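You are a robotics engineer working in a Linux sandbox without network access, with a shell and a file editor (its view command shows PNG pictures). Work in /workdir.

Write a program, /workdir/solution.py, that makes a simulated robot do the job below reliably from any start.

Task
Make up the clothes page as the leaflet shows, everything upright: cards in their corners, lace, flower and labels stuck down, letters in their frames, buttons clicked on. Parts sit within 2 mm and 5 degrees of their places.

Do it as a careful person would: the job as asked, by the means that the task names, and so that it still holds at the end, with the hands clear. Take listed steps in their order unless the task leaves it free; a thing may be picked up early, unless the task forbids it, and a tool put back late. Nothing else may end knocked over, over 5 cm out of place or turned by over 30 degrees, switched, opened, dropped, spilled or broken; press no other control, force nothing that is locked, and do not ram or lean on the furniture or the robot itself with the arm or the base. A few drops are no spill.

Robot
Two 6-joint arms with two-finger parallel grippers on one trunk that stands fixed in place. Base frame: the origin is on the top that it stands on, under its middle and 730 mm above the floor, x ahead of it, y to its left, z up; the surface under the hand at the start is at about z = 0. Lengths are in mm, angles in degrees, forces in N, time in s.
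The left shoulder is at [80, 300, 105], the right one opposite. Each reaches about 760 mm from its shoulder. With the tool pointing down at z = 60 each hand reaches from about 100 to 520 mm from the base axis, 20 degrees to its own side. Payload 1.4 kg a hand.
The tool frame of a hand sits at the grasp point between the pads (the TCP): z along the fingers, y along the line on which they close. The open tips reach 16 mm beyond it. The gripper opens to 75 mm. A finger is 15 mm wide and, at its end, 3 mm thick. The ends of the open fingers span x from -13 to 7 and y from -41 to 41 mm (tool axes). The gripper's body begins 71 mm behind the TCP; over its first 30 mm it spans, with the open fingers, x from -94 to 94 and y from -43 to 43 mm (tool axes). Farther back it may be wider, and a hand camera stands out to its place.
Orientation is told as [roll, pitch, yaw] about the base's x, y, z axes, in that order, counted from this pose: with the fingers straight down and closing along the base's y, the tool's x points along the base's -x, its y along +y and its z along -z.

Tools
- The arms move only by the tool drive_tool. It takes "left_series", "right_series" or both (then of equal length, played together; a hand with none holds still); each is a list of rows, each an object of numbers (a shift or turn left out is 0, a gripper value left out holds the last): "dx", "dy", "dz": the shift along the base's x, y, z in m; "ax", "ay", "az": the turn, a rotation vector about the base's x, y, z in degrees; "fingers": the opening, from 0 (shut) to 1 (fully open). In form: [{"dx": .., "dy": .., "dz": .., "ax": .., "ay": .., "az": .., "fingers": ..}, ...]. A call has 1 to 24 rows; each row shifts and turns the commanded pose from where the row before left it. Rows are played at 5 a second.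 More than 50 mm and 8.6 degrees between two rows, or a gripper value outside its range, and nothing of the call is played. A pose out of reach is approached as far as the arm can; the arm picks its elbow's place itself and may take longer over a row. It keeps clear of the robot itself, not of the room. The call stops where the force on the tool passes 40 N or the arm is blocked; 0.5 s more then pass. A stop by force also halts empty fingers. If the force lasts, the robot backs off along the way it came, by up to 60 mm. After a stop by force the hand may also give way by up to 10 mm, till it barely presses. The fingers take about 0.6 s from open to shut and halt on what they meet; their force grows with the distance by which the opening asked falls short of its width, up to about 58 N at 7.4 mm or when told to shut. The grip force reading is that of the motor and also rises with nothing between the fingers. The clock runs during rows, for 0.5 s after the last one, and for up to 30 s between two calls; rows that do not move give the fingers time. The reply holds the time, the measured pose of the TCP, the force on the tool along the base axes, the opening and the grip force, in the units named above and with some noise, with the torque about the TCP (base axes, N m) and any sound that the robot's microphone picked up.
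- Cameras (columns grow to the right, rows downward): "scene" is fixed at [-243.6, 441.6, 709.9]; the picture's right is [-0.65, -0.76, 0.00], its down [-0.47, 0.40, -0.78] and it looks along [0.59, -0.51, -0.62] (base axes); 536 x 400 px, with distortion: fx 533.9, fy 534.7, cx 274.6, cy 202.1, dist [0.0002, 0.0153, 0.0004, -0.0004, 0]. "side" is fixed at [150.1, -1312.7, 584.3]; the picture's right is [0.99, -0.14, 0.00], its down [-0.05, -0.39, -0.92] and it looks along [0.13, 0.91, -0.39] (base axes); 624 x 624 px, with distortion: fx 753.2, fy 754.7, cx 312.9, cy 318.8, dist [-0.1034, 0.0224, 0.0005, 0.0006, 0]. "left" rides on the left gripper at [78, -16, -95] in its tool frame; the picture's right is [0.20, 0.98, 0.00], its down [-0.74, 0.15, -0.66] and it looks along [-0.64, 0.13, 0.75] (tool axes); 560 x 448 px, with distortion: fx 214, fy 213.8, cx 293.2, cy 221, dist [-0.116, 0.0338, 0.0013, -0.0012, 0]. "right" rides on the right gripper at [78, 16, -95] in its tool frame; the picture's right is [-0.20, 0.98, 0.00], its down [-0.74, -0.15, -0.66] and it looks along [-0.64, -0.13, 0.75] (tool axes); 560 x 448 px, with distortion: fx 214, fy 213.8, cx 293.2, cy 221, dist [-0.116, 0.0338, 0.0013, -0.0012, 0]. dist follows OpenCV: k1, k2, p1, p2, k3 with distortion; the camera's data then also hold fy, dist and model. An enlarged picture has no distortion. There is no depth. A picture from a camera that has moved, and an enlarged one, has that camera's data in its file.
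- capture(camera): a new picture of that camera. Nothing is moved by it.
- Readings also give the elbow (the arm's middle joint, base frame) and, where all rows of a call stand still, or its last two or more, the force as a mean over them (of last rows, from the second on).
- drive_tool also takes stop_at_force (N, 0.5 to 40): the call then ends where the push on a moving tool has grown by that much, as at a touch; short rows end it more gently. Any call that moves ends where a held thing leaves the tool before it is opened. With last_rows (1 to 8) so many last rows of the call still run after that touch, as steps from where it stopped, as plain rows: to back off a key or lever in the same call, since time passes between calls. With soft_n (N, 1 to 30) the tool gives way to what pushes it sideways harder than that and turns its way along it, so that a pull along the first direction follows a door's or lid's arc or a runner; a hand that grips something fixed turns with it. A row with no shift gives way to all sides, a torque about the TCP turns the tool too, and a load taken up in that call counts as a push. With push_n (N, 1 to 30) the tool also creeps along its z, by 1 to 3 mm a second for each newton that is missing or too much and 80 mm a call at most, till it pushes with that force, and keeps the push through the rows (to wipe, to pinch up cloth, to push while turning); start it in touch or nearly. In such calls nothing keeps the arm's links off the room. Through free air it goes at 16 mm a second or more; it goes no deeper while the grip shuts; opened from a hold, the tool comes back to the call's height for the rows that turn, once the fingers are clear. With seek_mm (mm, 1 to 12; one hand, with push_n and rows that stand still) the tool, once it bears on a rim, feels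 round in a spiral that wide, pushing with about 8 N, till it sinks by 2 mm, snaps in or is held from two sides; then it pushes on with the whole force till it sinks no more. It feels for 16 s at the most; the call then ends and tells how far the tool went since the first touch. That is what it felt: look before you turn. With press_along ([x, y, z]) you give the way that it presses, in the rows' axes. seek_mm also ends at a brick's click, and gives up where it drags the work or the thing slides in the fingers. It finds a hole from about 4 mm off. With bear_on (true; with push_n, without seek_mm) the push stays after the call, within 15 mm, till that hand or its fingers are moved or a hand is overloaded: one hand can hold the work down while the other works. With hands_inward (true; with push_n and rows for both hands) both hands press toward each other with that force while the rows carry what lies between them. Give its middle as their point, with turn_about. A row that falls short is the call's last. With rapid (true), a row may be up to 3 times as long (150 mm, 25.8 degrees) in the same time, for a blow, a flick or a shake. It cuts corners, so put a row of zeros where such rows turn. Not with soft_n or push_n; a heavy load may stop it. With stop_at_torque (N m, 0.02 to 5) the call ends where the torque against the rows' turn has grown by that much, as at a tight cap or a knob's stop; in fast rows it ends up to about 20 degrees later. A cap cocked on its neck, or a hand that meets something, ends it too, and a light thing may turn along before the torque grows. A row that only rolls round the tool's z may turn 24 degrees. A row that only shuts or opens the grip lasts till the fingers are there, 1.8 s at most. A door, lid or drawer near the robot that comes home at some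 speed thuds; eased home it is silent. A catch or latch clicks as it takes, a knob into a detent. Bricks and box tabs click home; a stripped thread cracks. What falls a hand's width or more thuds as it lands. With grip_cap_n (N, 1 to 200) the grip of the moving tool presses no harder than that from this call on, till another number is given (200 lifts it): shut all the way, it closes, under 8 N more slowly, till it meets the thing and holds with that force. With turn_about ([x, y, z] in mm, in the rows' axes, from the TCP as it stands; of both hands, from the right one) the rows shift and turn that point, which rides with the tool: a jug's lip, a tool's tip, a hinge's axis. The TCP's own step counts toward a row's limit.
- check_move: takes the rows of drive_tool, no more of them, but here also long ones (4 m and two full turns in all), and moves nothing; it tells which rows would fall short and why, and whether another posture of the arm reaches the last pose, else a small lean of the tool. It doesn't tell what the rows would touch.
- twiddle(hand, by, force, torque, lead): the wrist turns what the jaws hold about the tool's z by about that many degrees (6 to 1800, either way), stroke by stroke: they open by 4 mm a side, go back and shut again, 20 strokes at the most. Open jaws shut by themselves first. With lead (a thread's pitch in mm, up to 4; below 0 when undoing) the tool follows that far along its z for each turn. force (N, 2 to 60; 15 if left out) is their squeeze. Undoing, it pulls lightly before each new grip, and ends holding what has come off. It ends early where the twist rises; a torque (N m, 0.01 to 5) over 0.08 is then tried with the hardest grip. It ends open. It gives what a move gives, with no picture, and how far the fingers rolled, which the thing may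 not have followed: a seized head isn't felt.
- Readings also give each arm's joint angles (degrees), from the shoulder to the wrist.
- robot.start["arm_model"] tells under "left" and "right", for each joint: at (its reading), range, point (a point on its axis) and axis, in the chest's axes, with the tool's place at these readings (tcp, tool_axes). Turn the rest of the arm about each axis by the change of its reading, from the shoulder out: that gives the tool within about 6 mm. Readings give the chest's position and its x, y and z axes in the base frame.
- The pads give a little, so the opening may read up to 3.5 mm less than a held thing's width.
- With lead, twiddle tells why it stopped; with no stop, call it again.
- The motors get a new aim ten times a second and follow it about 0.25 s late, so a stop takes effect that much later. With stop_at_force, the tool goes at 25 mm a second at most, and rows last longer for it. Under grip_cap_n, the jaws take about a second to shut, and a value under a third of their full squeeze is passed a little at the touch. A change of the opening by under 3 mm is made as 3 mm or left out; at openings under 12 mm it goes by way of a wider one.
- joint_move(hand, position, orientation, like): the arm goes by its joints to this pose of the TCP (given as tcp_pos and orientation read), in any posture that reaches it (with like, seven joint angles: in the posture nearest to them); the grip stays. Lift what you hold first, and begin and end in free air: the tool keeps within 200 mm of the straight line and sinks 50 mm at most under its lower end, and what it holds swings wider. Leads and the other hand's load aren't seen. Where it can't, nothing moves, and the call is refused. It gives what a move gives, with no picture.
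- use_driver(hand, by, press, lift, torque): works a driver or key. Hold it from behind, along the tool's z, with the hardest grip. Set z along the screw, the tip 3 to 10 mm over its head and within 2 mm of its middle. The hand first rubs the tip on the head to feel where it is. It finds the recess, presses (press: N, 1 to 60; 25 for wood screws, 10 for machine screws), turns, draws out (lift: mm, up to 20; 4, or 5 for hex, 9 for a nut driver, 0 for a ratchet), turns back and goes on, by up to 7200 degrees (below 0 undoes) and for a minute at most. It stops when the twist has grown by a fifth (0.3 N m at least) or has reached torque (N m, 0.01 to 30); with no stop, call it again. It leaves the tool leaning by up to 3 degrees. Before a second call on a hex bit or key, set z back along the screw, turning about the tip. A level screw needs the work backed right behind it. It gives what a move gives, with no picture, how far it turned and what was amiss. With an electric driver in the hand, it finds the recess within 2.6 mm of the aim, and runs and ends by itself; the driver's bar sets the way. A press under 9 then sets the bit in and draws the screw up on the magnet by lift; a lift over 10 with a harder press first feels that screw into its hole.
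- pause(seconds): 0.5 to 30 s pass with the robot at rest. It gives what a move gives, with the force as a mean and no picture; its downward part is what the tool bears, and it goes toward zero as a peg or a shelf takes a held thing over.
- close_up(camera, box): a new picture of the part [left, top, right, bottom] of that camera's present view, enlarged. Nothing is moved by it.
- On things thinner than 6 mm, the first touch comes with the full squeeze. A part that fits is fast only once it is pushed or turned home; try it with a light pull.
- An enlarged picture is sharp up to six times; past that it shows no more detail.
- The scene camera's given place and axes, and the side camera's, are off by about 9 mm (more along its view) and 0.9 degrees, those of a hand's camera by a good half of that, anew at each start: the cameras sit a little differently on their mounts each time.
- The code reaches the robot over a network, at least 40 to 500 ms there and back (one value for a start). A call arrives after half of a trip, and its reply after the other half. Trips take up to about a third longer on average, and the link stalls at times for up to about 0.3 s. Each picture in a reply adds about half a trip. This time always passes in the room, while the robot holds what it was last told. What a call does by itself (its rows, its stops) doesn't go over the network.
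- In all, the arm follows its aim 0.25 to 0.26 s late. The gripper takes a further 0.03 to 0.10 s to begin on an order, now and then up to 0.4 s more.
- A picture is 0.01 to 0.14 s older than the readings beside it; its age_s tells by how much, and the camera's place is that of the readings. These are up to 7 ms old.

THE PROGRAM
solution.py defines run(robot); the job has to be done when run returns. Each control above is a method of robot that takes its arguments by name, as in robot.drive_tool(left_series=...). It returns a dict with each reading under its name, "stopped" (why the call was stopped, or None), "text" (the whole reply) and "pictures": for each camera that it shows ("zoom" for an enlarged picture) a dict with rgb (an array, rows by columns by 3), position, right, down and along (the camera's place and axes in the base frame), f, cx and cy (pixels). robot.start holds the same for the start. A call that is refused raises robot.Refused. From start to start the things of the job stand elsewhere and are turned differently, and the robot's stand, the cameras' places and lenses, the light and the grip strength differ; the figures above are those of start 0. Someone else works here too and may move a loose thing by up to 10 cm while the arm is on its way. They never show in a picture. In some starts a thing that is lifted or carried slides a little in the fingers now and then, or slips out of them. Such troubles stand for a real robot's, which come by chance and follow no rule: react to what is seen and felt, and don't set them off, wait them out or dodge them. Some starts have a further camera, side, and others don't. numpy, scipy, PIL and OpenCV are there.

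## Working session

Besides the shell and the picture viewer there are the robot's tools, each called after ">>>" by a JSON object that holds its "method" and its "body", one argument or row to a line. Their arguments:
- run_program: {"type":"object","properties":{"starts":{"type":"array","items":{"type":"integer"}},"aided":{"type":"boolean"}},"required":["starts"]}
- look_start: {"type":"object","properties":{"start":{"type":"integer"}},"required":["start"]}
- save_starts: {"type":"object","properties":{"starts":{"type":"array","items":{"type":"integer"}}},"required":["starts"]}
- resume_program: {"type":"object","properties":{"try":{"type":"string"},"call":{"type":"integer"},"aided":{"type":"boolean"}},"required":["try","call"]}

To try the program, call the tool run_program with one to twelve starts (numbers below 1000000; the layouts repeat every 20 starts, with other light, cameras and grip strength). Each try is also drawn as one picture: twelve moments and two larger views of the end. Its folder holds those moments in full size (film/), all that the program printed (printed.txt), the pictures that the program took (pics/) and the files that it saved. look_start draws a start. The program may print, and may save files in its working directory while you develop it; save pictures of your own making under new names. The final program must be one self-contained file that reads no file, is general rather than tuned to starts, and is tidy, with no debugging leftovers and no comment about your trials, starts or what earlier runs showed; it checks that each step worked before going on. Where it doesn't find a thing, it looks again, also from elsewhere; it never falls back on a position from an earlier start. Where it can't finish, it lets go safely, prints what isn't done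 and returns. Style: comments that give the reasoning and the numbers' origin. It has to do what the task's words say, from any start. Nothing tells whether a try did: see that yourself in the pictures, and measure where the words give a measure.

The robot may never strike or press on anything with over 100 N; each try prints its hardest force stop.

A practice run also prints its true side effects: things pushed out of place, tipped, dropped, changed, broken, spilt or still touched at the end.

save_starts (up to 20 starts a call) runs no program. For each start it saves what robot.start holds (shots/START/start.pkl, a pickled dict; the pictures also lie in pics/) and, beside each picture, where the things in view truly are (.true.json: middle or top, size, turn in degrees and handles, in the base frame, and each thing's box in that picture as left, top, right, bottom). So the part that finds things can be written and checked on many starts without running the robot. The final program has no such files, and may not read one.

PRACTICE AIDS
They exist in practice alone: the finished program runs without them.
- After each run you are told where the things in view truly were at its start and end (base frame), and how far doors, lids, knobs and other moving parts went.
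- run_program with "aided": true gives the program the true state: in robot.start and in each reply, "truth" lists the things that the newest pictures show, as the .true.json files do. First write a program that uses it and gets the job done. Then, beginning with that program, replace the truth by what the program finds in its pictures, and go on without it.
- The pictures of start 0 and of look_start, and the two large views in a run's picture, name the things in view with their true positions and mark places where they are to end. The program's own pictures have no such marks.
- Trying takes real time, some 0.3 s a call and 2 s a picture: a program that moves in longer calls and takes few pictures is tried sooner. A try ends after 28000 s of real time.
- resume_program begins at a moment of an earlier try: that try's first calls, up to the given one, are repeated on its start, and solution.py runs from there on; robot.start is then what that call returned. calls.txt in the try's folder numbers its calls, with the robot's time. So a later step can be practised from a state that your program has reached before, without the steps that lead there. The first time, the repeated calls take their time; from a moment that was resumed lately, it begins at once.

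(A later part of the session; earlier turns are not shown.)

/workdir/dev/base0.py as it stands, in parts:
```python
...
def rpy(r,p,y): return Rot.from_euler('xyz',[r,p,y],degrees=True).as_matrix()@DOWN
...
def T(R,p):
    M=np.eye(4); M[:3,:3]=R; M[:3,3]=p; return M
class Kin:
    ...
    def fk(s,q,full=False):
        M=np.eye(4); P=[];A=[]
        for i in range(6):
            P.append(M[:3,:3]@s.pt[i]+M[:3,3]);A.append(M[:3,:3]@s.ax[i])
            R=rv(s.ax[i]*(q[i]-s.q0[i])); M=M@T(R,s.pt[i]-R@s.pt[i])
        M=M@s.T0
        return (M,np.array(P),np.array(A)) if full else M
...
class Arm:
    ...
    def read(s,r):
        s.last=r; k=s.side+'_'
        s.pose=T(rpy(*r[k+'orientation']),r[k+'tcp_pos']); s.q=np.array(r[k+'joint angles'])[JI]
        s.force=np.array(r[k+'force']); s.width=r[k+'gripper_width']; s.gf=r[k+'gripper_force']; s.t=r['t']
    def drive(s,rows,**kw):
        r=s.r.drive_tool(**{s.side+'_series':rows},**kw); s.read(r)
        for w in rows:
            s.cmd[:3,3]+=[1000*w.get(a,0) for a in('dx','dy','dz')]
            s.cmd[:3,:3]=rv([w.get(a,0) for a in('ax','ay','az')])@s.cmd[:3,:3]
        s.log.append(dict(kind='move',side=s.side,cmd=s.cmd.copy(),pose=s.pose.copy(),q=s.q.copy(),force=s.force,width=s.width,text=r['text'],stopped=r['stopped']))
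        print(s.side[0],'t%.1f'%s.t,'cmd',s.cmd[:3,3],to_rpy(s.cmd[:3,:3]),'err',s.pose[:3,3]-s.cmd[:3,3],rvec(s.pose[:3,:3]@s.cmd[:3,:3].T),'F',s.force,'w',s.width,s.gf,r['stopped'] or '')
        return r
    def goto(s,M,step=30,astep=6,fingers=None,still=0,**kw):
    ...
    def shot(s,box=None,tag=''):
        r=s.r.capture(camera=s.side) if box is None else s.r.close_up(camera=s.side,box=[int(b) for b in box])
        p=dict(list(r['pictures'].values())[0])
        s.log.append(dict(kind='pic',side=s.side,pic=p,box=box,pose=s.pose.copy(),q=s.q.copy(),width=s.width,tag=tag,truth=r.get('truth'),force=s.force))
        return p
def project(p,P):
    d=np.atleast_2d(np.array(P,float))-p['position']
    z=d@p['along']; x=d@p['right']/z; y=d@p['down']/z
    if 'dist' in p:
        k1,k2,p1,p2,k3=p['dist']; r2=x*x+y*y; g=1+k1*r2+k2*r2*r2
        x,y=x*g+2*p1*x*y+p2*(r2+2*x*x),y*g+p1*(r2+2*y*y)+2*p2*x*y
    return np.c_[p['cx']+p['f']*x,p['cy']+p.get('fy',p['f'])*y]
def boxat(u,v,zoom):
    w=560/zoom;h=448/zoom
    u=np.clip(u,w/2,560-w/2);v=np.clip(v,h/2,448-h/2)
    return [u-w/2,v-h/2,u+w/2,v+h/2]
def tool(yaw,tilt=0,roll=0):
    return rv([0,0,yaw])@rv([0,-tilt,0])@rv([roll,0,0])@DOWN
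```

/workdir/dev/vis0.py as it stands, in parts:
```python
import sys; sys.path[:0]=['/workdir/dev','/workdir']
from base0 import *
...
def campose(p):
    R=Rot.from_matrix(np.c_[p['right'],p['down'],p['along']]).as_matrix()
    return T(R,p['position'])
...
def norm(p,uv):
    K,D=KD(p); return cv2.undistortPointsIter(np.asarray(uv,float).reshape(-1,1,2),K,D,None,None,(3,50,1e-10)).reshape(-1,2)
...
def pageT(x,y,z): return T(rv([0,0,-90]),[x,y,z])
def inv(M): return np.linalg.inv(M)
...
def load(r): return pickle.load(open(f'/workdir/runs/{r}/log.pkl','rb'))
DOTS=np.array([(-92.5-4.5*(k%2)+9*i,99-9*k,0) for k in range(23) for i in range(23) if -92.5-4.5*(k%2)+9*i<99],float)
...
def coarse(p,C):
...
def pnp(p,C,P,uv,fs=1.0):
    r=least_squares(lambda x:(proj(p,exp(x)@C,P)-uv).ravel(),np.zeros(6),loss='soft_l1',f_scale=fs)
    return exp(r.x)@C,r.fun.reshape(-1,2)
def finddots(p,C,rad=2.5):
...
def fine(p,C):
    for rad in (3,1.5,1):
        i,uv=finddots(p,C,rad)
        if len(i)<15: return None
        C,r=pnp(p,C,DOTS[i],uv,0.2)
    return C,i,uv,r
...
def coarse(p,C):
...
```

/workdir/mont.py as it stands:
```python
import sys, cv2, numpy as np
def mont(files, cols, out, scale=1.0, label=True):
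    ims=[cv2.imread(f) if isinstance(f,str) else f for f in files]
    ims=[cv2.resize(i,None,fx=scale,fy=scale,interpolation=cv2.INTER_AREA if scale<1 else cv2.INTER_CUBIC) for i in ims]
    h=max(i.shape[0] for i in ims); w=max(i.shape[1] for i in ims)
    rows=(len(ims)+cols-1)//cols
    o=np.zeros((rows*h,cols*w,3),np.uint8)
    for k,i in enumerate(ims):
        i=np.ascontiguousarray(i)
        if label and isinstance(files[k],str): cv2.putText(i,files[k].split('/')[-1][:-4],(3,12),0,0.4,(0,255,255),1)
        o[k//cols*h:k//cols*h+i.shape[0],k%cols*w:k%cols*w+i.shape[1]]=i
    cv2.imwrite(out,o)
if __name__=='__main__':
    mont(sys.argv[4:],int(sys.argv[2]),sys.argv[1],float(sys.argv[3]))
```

```bash
cd /workdir; cat > /tmp/v.py <<'EOF'
exec(open('/tmp/fit.py').read().split("for run,st,Y")[0])
st,Y=int(sys.argv[1]),float(sys.argv[2])
log=load(f'006_start{st}'); d=pickle.load(open(f'/workdir/shots/{st}/start.pkl','rb'));k=Kin(d['arm_model']['right'],np.array(d['chest position']))
M0=inv(T(rpy(*d['right_orientation']),d['right_tcp_pos']))@campose(d['pictures']['right'])
C=None; out=[]
for e in log:
    if e['kind']!='pic': continue
    p=e['pic']
    if C is None: C=coarse(p,inv(pageT(338,Y,21))@campose(p)); C=fine(p,C)[0]
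    else: C=C@inv(last)@campose(p)
    last=campose(p)
    i,uv=finddots(p,C,3); C,r=pnp(p,C,DOTS[i],uv,0.2)
    X=C@inv(M0); Rd=campose(p)@inv(M0); kind,j,s=e['tag']
    if kind=='zero':
        X0=X;R0=Rd; M,P,A=k.fk(e['q'],True); v=M[:3,:3].T@np.cross(A[j],M[:3,3]-P[j])*np.pi/180; print('\njoint',j,'mm/deg %.1f'%np.linalg.norm(v),len(i))
    else: print('%.2f:%.2f/%.2f'%(s,(inv(R0)@Rd)[:3,3]@v/(v@v),(inv(X0)@X)[:3,3]@v/(v@v)),end=' ')
EOF
(python3 /tmp/v.py 0 -70 > /tmp/o1 & python3 /tmp/v.py 3 30 > /tmp/o2; wait); cat /tmp/o1 /tmp/o2
```

```text
joint 3 mm/deg 4.3 146
0.10:-0.02/-0.01 0.20:0.11/0.07 0.30:0.10/0.08 0.40:0.12/0.09 0.50:0.12/0.09 0.60:0.13/0.10 0.70:0.77/0.79 0.80:0.80/0.79 0.90:1.05/0.96 1.00:1.04/0.95 1.10:1.04/0.95 1.20:1.05/0.94 0.80:0.92/0.91 0.70:0.92/0.91 0.60:0.92/0.90 0.50:0.92/0.90 0.40:0.90/0.87 0.30:0.26/0.23 0.20:0.28/0.23 0.10:0.28/0.23 0.00:0.27/0.22 -0.10:0.28/0.22 -0.20:0.18/0.17 -0.30:0.19/0.17 -0.40:-0.43/-0.43 -0.50:-0.42/-0.43 -0.60:-0.43/-0.42 -0.70:-0.43/-0.43 -0.80:-0.43/-0.43 -0.90:-0.45/-0.44 
joint 4 mm/deg 3.0 149
0.10:-0.00/-0.01 0.20:-0.00/-0.00 0.30:0.20/-0.00 0.40:0.38/0.00 0.50:0.38/0.14 0.60:0.38/0.14 0.70:0.38/0.14 0.80:0.44/0.21 0.90:0.56/0.20 1.00:0.56/0.21 1.10:0.72/0.23 1.20:1.22/0.74 0.80:0.59/0.75 0.70:0.74/0.75 0.60:0.61/0.74 0.50:0.61/0.73 0.40:0.61/0.53 0.30:0.61/0.53 0.20:0.64/0.53 0.10:0.41/0.52 0.00:0.44/0.35 -0.10:0.44/0.36 -0.20:0.44/0.36 -0.30:0.30/0.35 -0.40:0.27/0.34 -0.50:-0.08/-0.26 -0.60:-0.06/-0.26 -0.70:-0.06/-0.26 -0.80:-0.28/-0.26 -0.90:-0.29/-0.26 
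joint 0 mm/deg 6.6 151
0.10:0.05/0.00 0.20:0.09/0.00 0.30:0.09/0.01 0.40:0.20/0.01 0.50:0.22/0.02 0.60:0.36/0.17 0.70:0.37/0.18 0.80:0.56/0.34 0.90:0.57/0.35 1.00:0.74/0.53 1.10:0.76/0.54 1.20:0.76/0.55 0.80:0.69/0.55 0.70:0.70/0.56 0.60:0.56/0.56 0.50:0.55/0.56 0.40:0.46/0.56 0.30:0.43/0.55 0.20:0.39/0.56 0.10:0.36/0.54 0.00:0.34/0.53 -0.10:0.18/0.37 -0.20:0.18/0.36 -0.30:-0.03/0.20 -0.40:-0.04/0.19 -0.50:-0.17/0.02 -0.60:-0.19/-0.01 -0.70:-0.40/-0.20 -0.80:-0.41/-0.21 -0.90:-0.58/-0.38 
joint 2 mm/deg 6.5 146
0.13:-0.07/-0.06 0.26:-0.05/-0.06 0.39:0.01/0.00 0.52:0.28/0.26 0.65:0.28/0.27 0.78:0.51/0.48 0.91:0.53/0.49 1.04:0.98/0.89 1.17:0.94/0.89 1.30:1.18/1.16 1.43:1.21/1.15 1.56:1.21/1.16 1.04:1.25/1.19 0.91:1.24/1.17 0.78:1.00/0.91 0.65:0.68/0.66 0.52:0.64/0.60 0.39:0.52/0.48 0.26:0.50/0.47 0.13:0.07/0.08 0.00:0.07/0.07 -0.13:0.07/0.07 -0.26:-0.09/-0.10 -0.39:-0.38/-0.36 -0.52:-0.38/-0.36 -0.65:-0.35/-0.35 -0.78:-0.54/-0.52 -0.91:-0.82/-0.81 -1.04:-1.03/-0.97 -1.17:-1.05/-1.00 
joint 1 mm/deg 6.3 149
0.13:-0.00/0.00 0.26:0.02/-0.01 0.39:0.06/0.00 0.52:0.20/0.17 0.65:0.21/0.18 0.78:0.30/0.25 0.91:0.49/0.45 1.04:0.50/0.46 1.17:0.50/0.46 1.30:0.83/0.74 1.43:0.90/0.81 1.56:0.91/0.81 1.04:0.84/0.81 0.91:0.85/0.81 0.78:0.85/0.81 0.65:0.85/0.81 0.52:0.81/0.80 0.39:0.80/0.79 0.26:0.81/0.79 0.13:0.76/0.78 0.00:0.73/0.77 -0.13:0.71/0.76 -0.26:0.70/0.75 -0.39:0.55/0.61 -0.52:0.40/0.49 -0.65:0.40/0.48 -0.78:-0.04/0.07 -0.91:-0.01/0.07 -1.04:-0.13/-0.01 -1.17:-0.13/-0.01 
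joint 3 mm/deg 4.3 156
0.40:-0.04/-0.02 0.40:-0.02/-0.02 0.55:-0.02/-0.02 0.55:-0.01/-0.02 0.70:0.02/0.03 0.70:-0.08/-0.04 0.85:-0.46/-0.37 0.85:-0.26/-0.18 1.00:0.19/0.21 1.00:0.31/0.28 1.20:0.40/0.44 1.20:0.43/0.45 1.40:0.37/0.41 1.40:0.42/0.44 -0.40:0.28/0.29 -0.40:0.02/-0.02 -0.55:-0.16/-0.17 -0.55:-0.45/-0.42 -0.70:-0.51/-0.44 -0.70:-1.07/-1.05 -0.85:-1.62/-1.58 -0.85:-1.84/-1.85 -1.00:-2.26/-2.27 -1.00:-2.75/-2.67 -1.20:-3.26/-3.24 -1.20:-3.84/-3.74 -1.40:-4.33/-4.24 -1.40:-4.73/-4.70 
joint 4 mm/deg 2.9 147
0.40:0.07/-0.02 0.40:0.04/-0.02 0.55:-0.07/0.08 0.55:0.01/0.19 0.70:0.14/0.28 0.70:0.20/0.39 0.85:0.50/0.58 0.85:0.67/0.70 1.00:0.89/0.97 1.00:0.98/1.24 1.20:1.23/1.37 1.20:1.40/1.53 1.40:1.60/1.53 1.40:1.86/1.77 -0.40:1.71/1.76 -0.40:1.71/1.76 -0.55:1.31/1.47 -0.55:1.35/1.47 -0.70:1.14/1.22 -0.70:1.17/1.13 -0.85:0.95/0.90 -0.85:0.70/0.65 -1.00:0.56/0.57 -1.00:0.59/0.54 -1.20:0.19/0.36 -1.20:0.26/0.12 -1.40:-0.02/-0.22 -1.40:-0.57/-0.60 
joint 0 mm/deg 7.8 142
0.40:-0.04/-0.00 0.40:-0.06/-0.01 0.55:-0.08/-0.01 0.55:-0.09/-0.02 0.70:-0.10/-0.02 0.70:-0.13/-0.03 0.85:-0.14/-0.03 0.85:-0.14/-0.04 1.00:-0.12/-0.01 1.00:-0.12/-0.01 1.20:-0.09/0.01 1.20:-0.07/0.01 1.40:0.11/0.24 1.40:0.30/0.41 -0.40:0.34/0.34 -0.40:0.22/0.27 -0.55:0.17/0.16 -0.55:0.12/0.09 -0.70:-0.15/-0.17 -0.70:-0.29/-0.31 -0.85:-0.37/-0.47 -0.85:-0.50/-0.65 -1.00:-0.73/-0.80 -1.00:-0.86/-0.95 -1.20:-1.04/-1.19 -1.20:-1.27/-1.40 -1.40:-1.65/-1.77 -1.40:-1.94/-2.09 
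joint 2 mm/deg 5.9 146
0.60:0.03/0.01 0.60:-0.18/-0.17 0.83:-0.66/-0.67 0.83:-1.22/-1.19 1.05:-1.35/-1.30 1.05:-2.02/-1.92 1.27:-1.92/-1.84 1.27:-2.12/-2.04 1.50:-2.29/-2.18 1.50:-2.52/-2.45 1.80:-2.82/-2.67 1.80:-2.80/-2.66 2.10:-2.59/-2.49 2.10:-2.51/-2.42 -0.60:-3.27/-3.17 -0.60:-3.48/-3.35 -0.83:-4.02/-3.87 -0.83:-5.16/-4.95 -1.05:-5.81/-5.64 -1.05:-6.64/-6.37 -1.27:-7.70/-7.41 -1.27:-7.96/-7.61 -1.50:-9.17/-8.79 -1.50:-10.01/-9.61 -1.80:-11.00/-10.55 -1.80:-12.39/-11.90 -2.10:-13.24/-12.69 -2.10:-14.56/-13.99 
```

```bash
cd /workdir; cat > dev/e5.py <<'EOF'
def run(robot):
    log=[]
    L=Arm(robot,'left',log); R=Arm(robot,'right',log)
    import io,contextlib
    Y=[t for t in robot.start['truth'] if t['name']=='style card'][0]['centre'][1]-205
    def B(X,Yp,Z=0): return np.array([338+Yp,Y-X,21+Z])
    def go(a,p,*o): a.goto(T(tool(*o),p),step=40,astep=8,still=3); return a.shot(tag='n')
    def z(a,p,P,zoom,tag):
        u,v=project(p,P)[0]; a.shot(boxat(u,v+10,zoom),tag=tag)
    try:
      with contextlib.redirect_stdout(io.StringIO()):
        p=go(R,B(30,-70,40),0)
        for w in (1.0,0.5,0.25,0.1):
            R.drive([{'fingers':w}]); R.shot(boxat(300,200,3 if w>0.6 else 6),tag='tips')
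        R.drive([{'fingers':1.0}])
        p=go(R,B(40,30,25),0,20); z(R,p,B(86.5,6.5),6,'stud'); z(R,p,B(-13,-3),5,'br'); z(R,p,B(50,80),6,'frame')
        p=go(R,B(40,110,35),0,0); z(R,p,B(86.5,46.5),6,'stud'); z(R,p,B(-13,55),5,'br'); z(R,p,B(50,80),5,'frame')
        p=go(R,B(130,150,75),0,15); 
        R.shot(boxat(305,225,4),tag='leaf');R.shot(boxat(305,225,6),tag='leaf')
        p=go(R,B(160,20,50),0,0); z(R,p,B(175,0,10),4,'label'); z(R,p,B(143,-40,5),6,'button')
        p=go(R,B(310,20,50),0,0); z(R,p,B(260,0,10),4,'label'); z(R,p,B(345,0,10),4,'label')
        p=go(R,B(260,30,45),0,30); z(R,p,B(260,0,10),3,'label')
        p=go(R,B(150,-20,45),80,30); z(R,p,B(175,0,10),4,'label'); z(R,p,B(143,-40,5),6,'button')
        p=go(R,B(230,150,60),0,0); z(R,p,B(221,123,10),6,'tile'); z(R,p,B(230,219,-10),6,'tile')
        go(R,[330,-300,120],0)
        p=go(L,B(-260,-20,70),0,0); z(L,p,B(-195,-80,15),5,'flower'); z(L,p,B(-310,-80,8),3,'lace')
        p=go(L,B(-195,-60,55),0,30); z(L,p,B(-195,-80,10),4,'flower')
        p=go(L,B(-300,-80,45),-80,30); z(L,p,B(-310,-80,5),3,'lace')
        p=go(L,B(-320,15,45),-80,30); z(L,p,B(-340,15,5),2.5,'card')
        p=go(L,B(-270,60,90),0,0); z(L,p,B(-205,15,9),3,'card'); z(L,p,B(-330,15,9),3,'card')
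        p=go(L,B(-270,130,70),0,0); z(L,p,B(-205,115,9),3,'card'); z(L,p,B(-330,115,9),3,'card')
        p=go(L,B(-30,-70,40),0)
        for w in (1.0,0.5,0.25,0.1):
            L.drive([{'fingers':w}]); L.shot(boxat(290,200,3 if w>0.6 else 6),tag='tips')
        L.drive([{'fingers':1.0}])
        p=go(L,[300,70,110],-90,30)
        for yaw in (0,90):
            go(R,[300,-80,130],yaw,0); z(L,p,[300,-50,150],4,'finger'); z(L,p,[300,-50,125],6,'finger')
    finally:
        pickle.dump(log,open('log.pkl','wb'))
EOF
cat dev/base0.py dev/e5.py > solution.py
```

```text
(no output)
```

>>> {"method": "run_program", "body": {
  "starts": [0],
  "aided": true
}}

```text
start 0: the program ran to its end; ended at 71 s after 88 calls; force stops 0; side effects: none; picture: runs/007_start0/film.png
truly, at the start (base frame, mm): outfit card middle [453.0, 135.0, 28.0], turned -90.0 degrees; floral card middle [353.0, 260.0, 28.0], turned -90.0 degrees; style card middle [353.0, 135.0, 28.0], turned -90.0 degrees; brands card middle [453.0, 260.0, 28.0], turned -90.0 degrees; lace trim middle [258.0, 240.0, 27.0], turned -90.0 degrees; peach flower middle [258.0, 125.0, 33.0], turned -90.0 degrees; clothing label middle [338.0, -330.0, 28.0], turned -90.0 degrees; clothing label middle [338.0, -415.0, 28.0], turned -90.0 degrees; clothing label middle [338.0, -245.0, 28.0], turned -90.0 degrees; letter tile middle [461.0, -291.0, 24.0], turned 74.0 degrees; letter tile middle [425.0, -382.0, 24.0], turned -59.0 degrees; letter tile middle [327.0, -458.0, 24.0], turned 11.0 degrees; letter tile middle [490.0, -32.0, 24.0], turned -87.0 degrees; letter tile middle [482.0, -505.0, 6.0], turned -175.0 degrees; letter tile middle [466.0, -212.0, 24.0], turned -100.0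 degrees; letter tile middle [557.0, -300.0, 9.0], turned 71.0 degrees
truly, at the end (base frame, mm): outfit card middle [453.0, 135.0, 28.0], turned -90.0 degrees; floral card middle [353.0, 260.0, 28.0], turned -90.0 degrees; style card middle [353.0, 135.0, 28.0], turned -90.0 degrees; brands card middle [453.0, 260.0, 28.0], turned -90.0 degrees; lace trim middle [258.0, 240.0, 27.0], turned -90.0 degrees; peach flower middle [258.0, 125.0, 33.0], turned -90.0 degrees; clothing label middle [338.0, -330.0, 28.0], turned -90.0 degrees; clothing label middle [338.0, -415.0, 28.0], turned -90.0 degrees; clothing label middle [338.0, -245.0, 28.0], turned -90.0 degrees; letter tile middle [461.0, -291.0, 24.0], turned 74.0 degrees; letter tile middle [425.0, -382.0, 24.0], turned -59.0 degrees; letter tile middle [327.0, -458.0, 24.0], turned 11.0 degrees; letter tile middle [490.0, -32.0, 24.0], turned -87.0 degrees; letter tile middle [482.0, -505.0, 6.0], turned -175.0 degrees; letter tile middle [466.0, -212.0, 24.0], turned -100.0 degrees; letter tile middle [557.0, -300.0, 9.0], turned 71.0 degrees
```

```bash
cd /workdir; cat > /tmp/v.py <<'EOF'
import sys; sys.path[:0]=['/workdir/dev','/workdir']
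from vis0 import *
log=load('007_start0')
def ims(tags):
    out=[]
    for k,e in enumerate(log):
        if e.get('tag') in tags:
            i=np.ascontiguousarray(e['pic']['rgb'][::-1,::-1,::-1]); cv2.putText(i,str(k),(5,20),0,0.7,(0,255,255),2); out.append(i)
    return out
mont(ims(['stud','br','frame','label','button','tile']),4,'/workdir/v/a.png',0.7)
mont(ims(['flower','lace','card','finger']),4,'/workdir/v/b.png',0.7)
EOF
python3 /tmp/v.py
```

```text
(no output)
```

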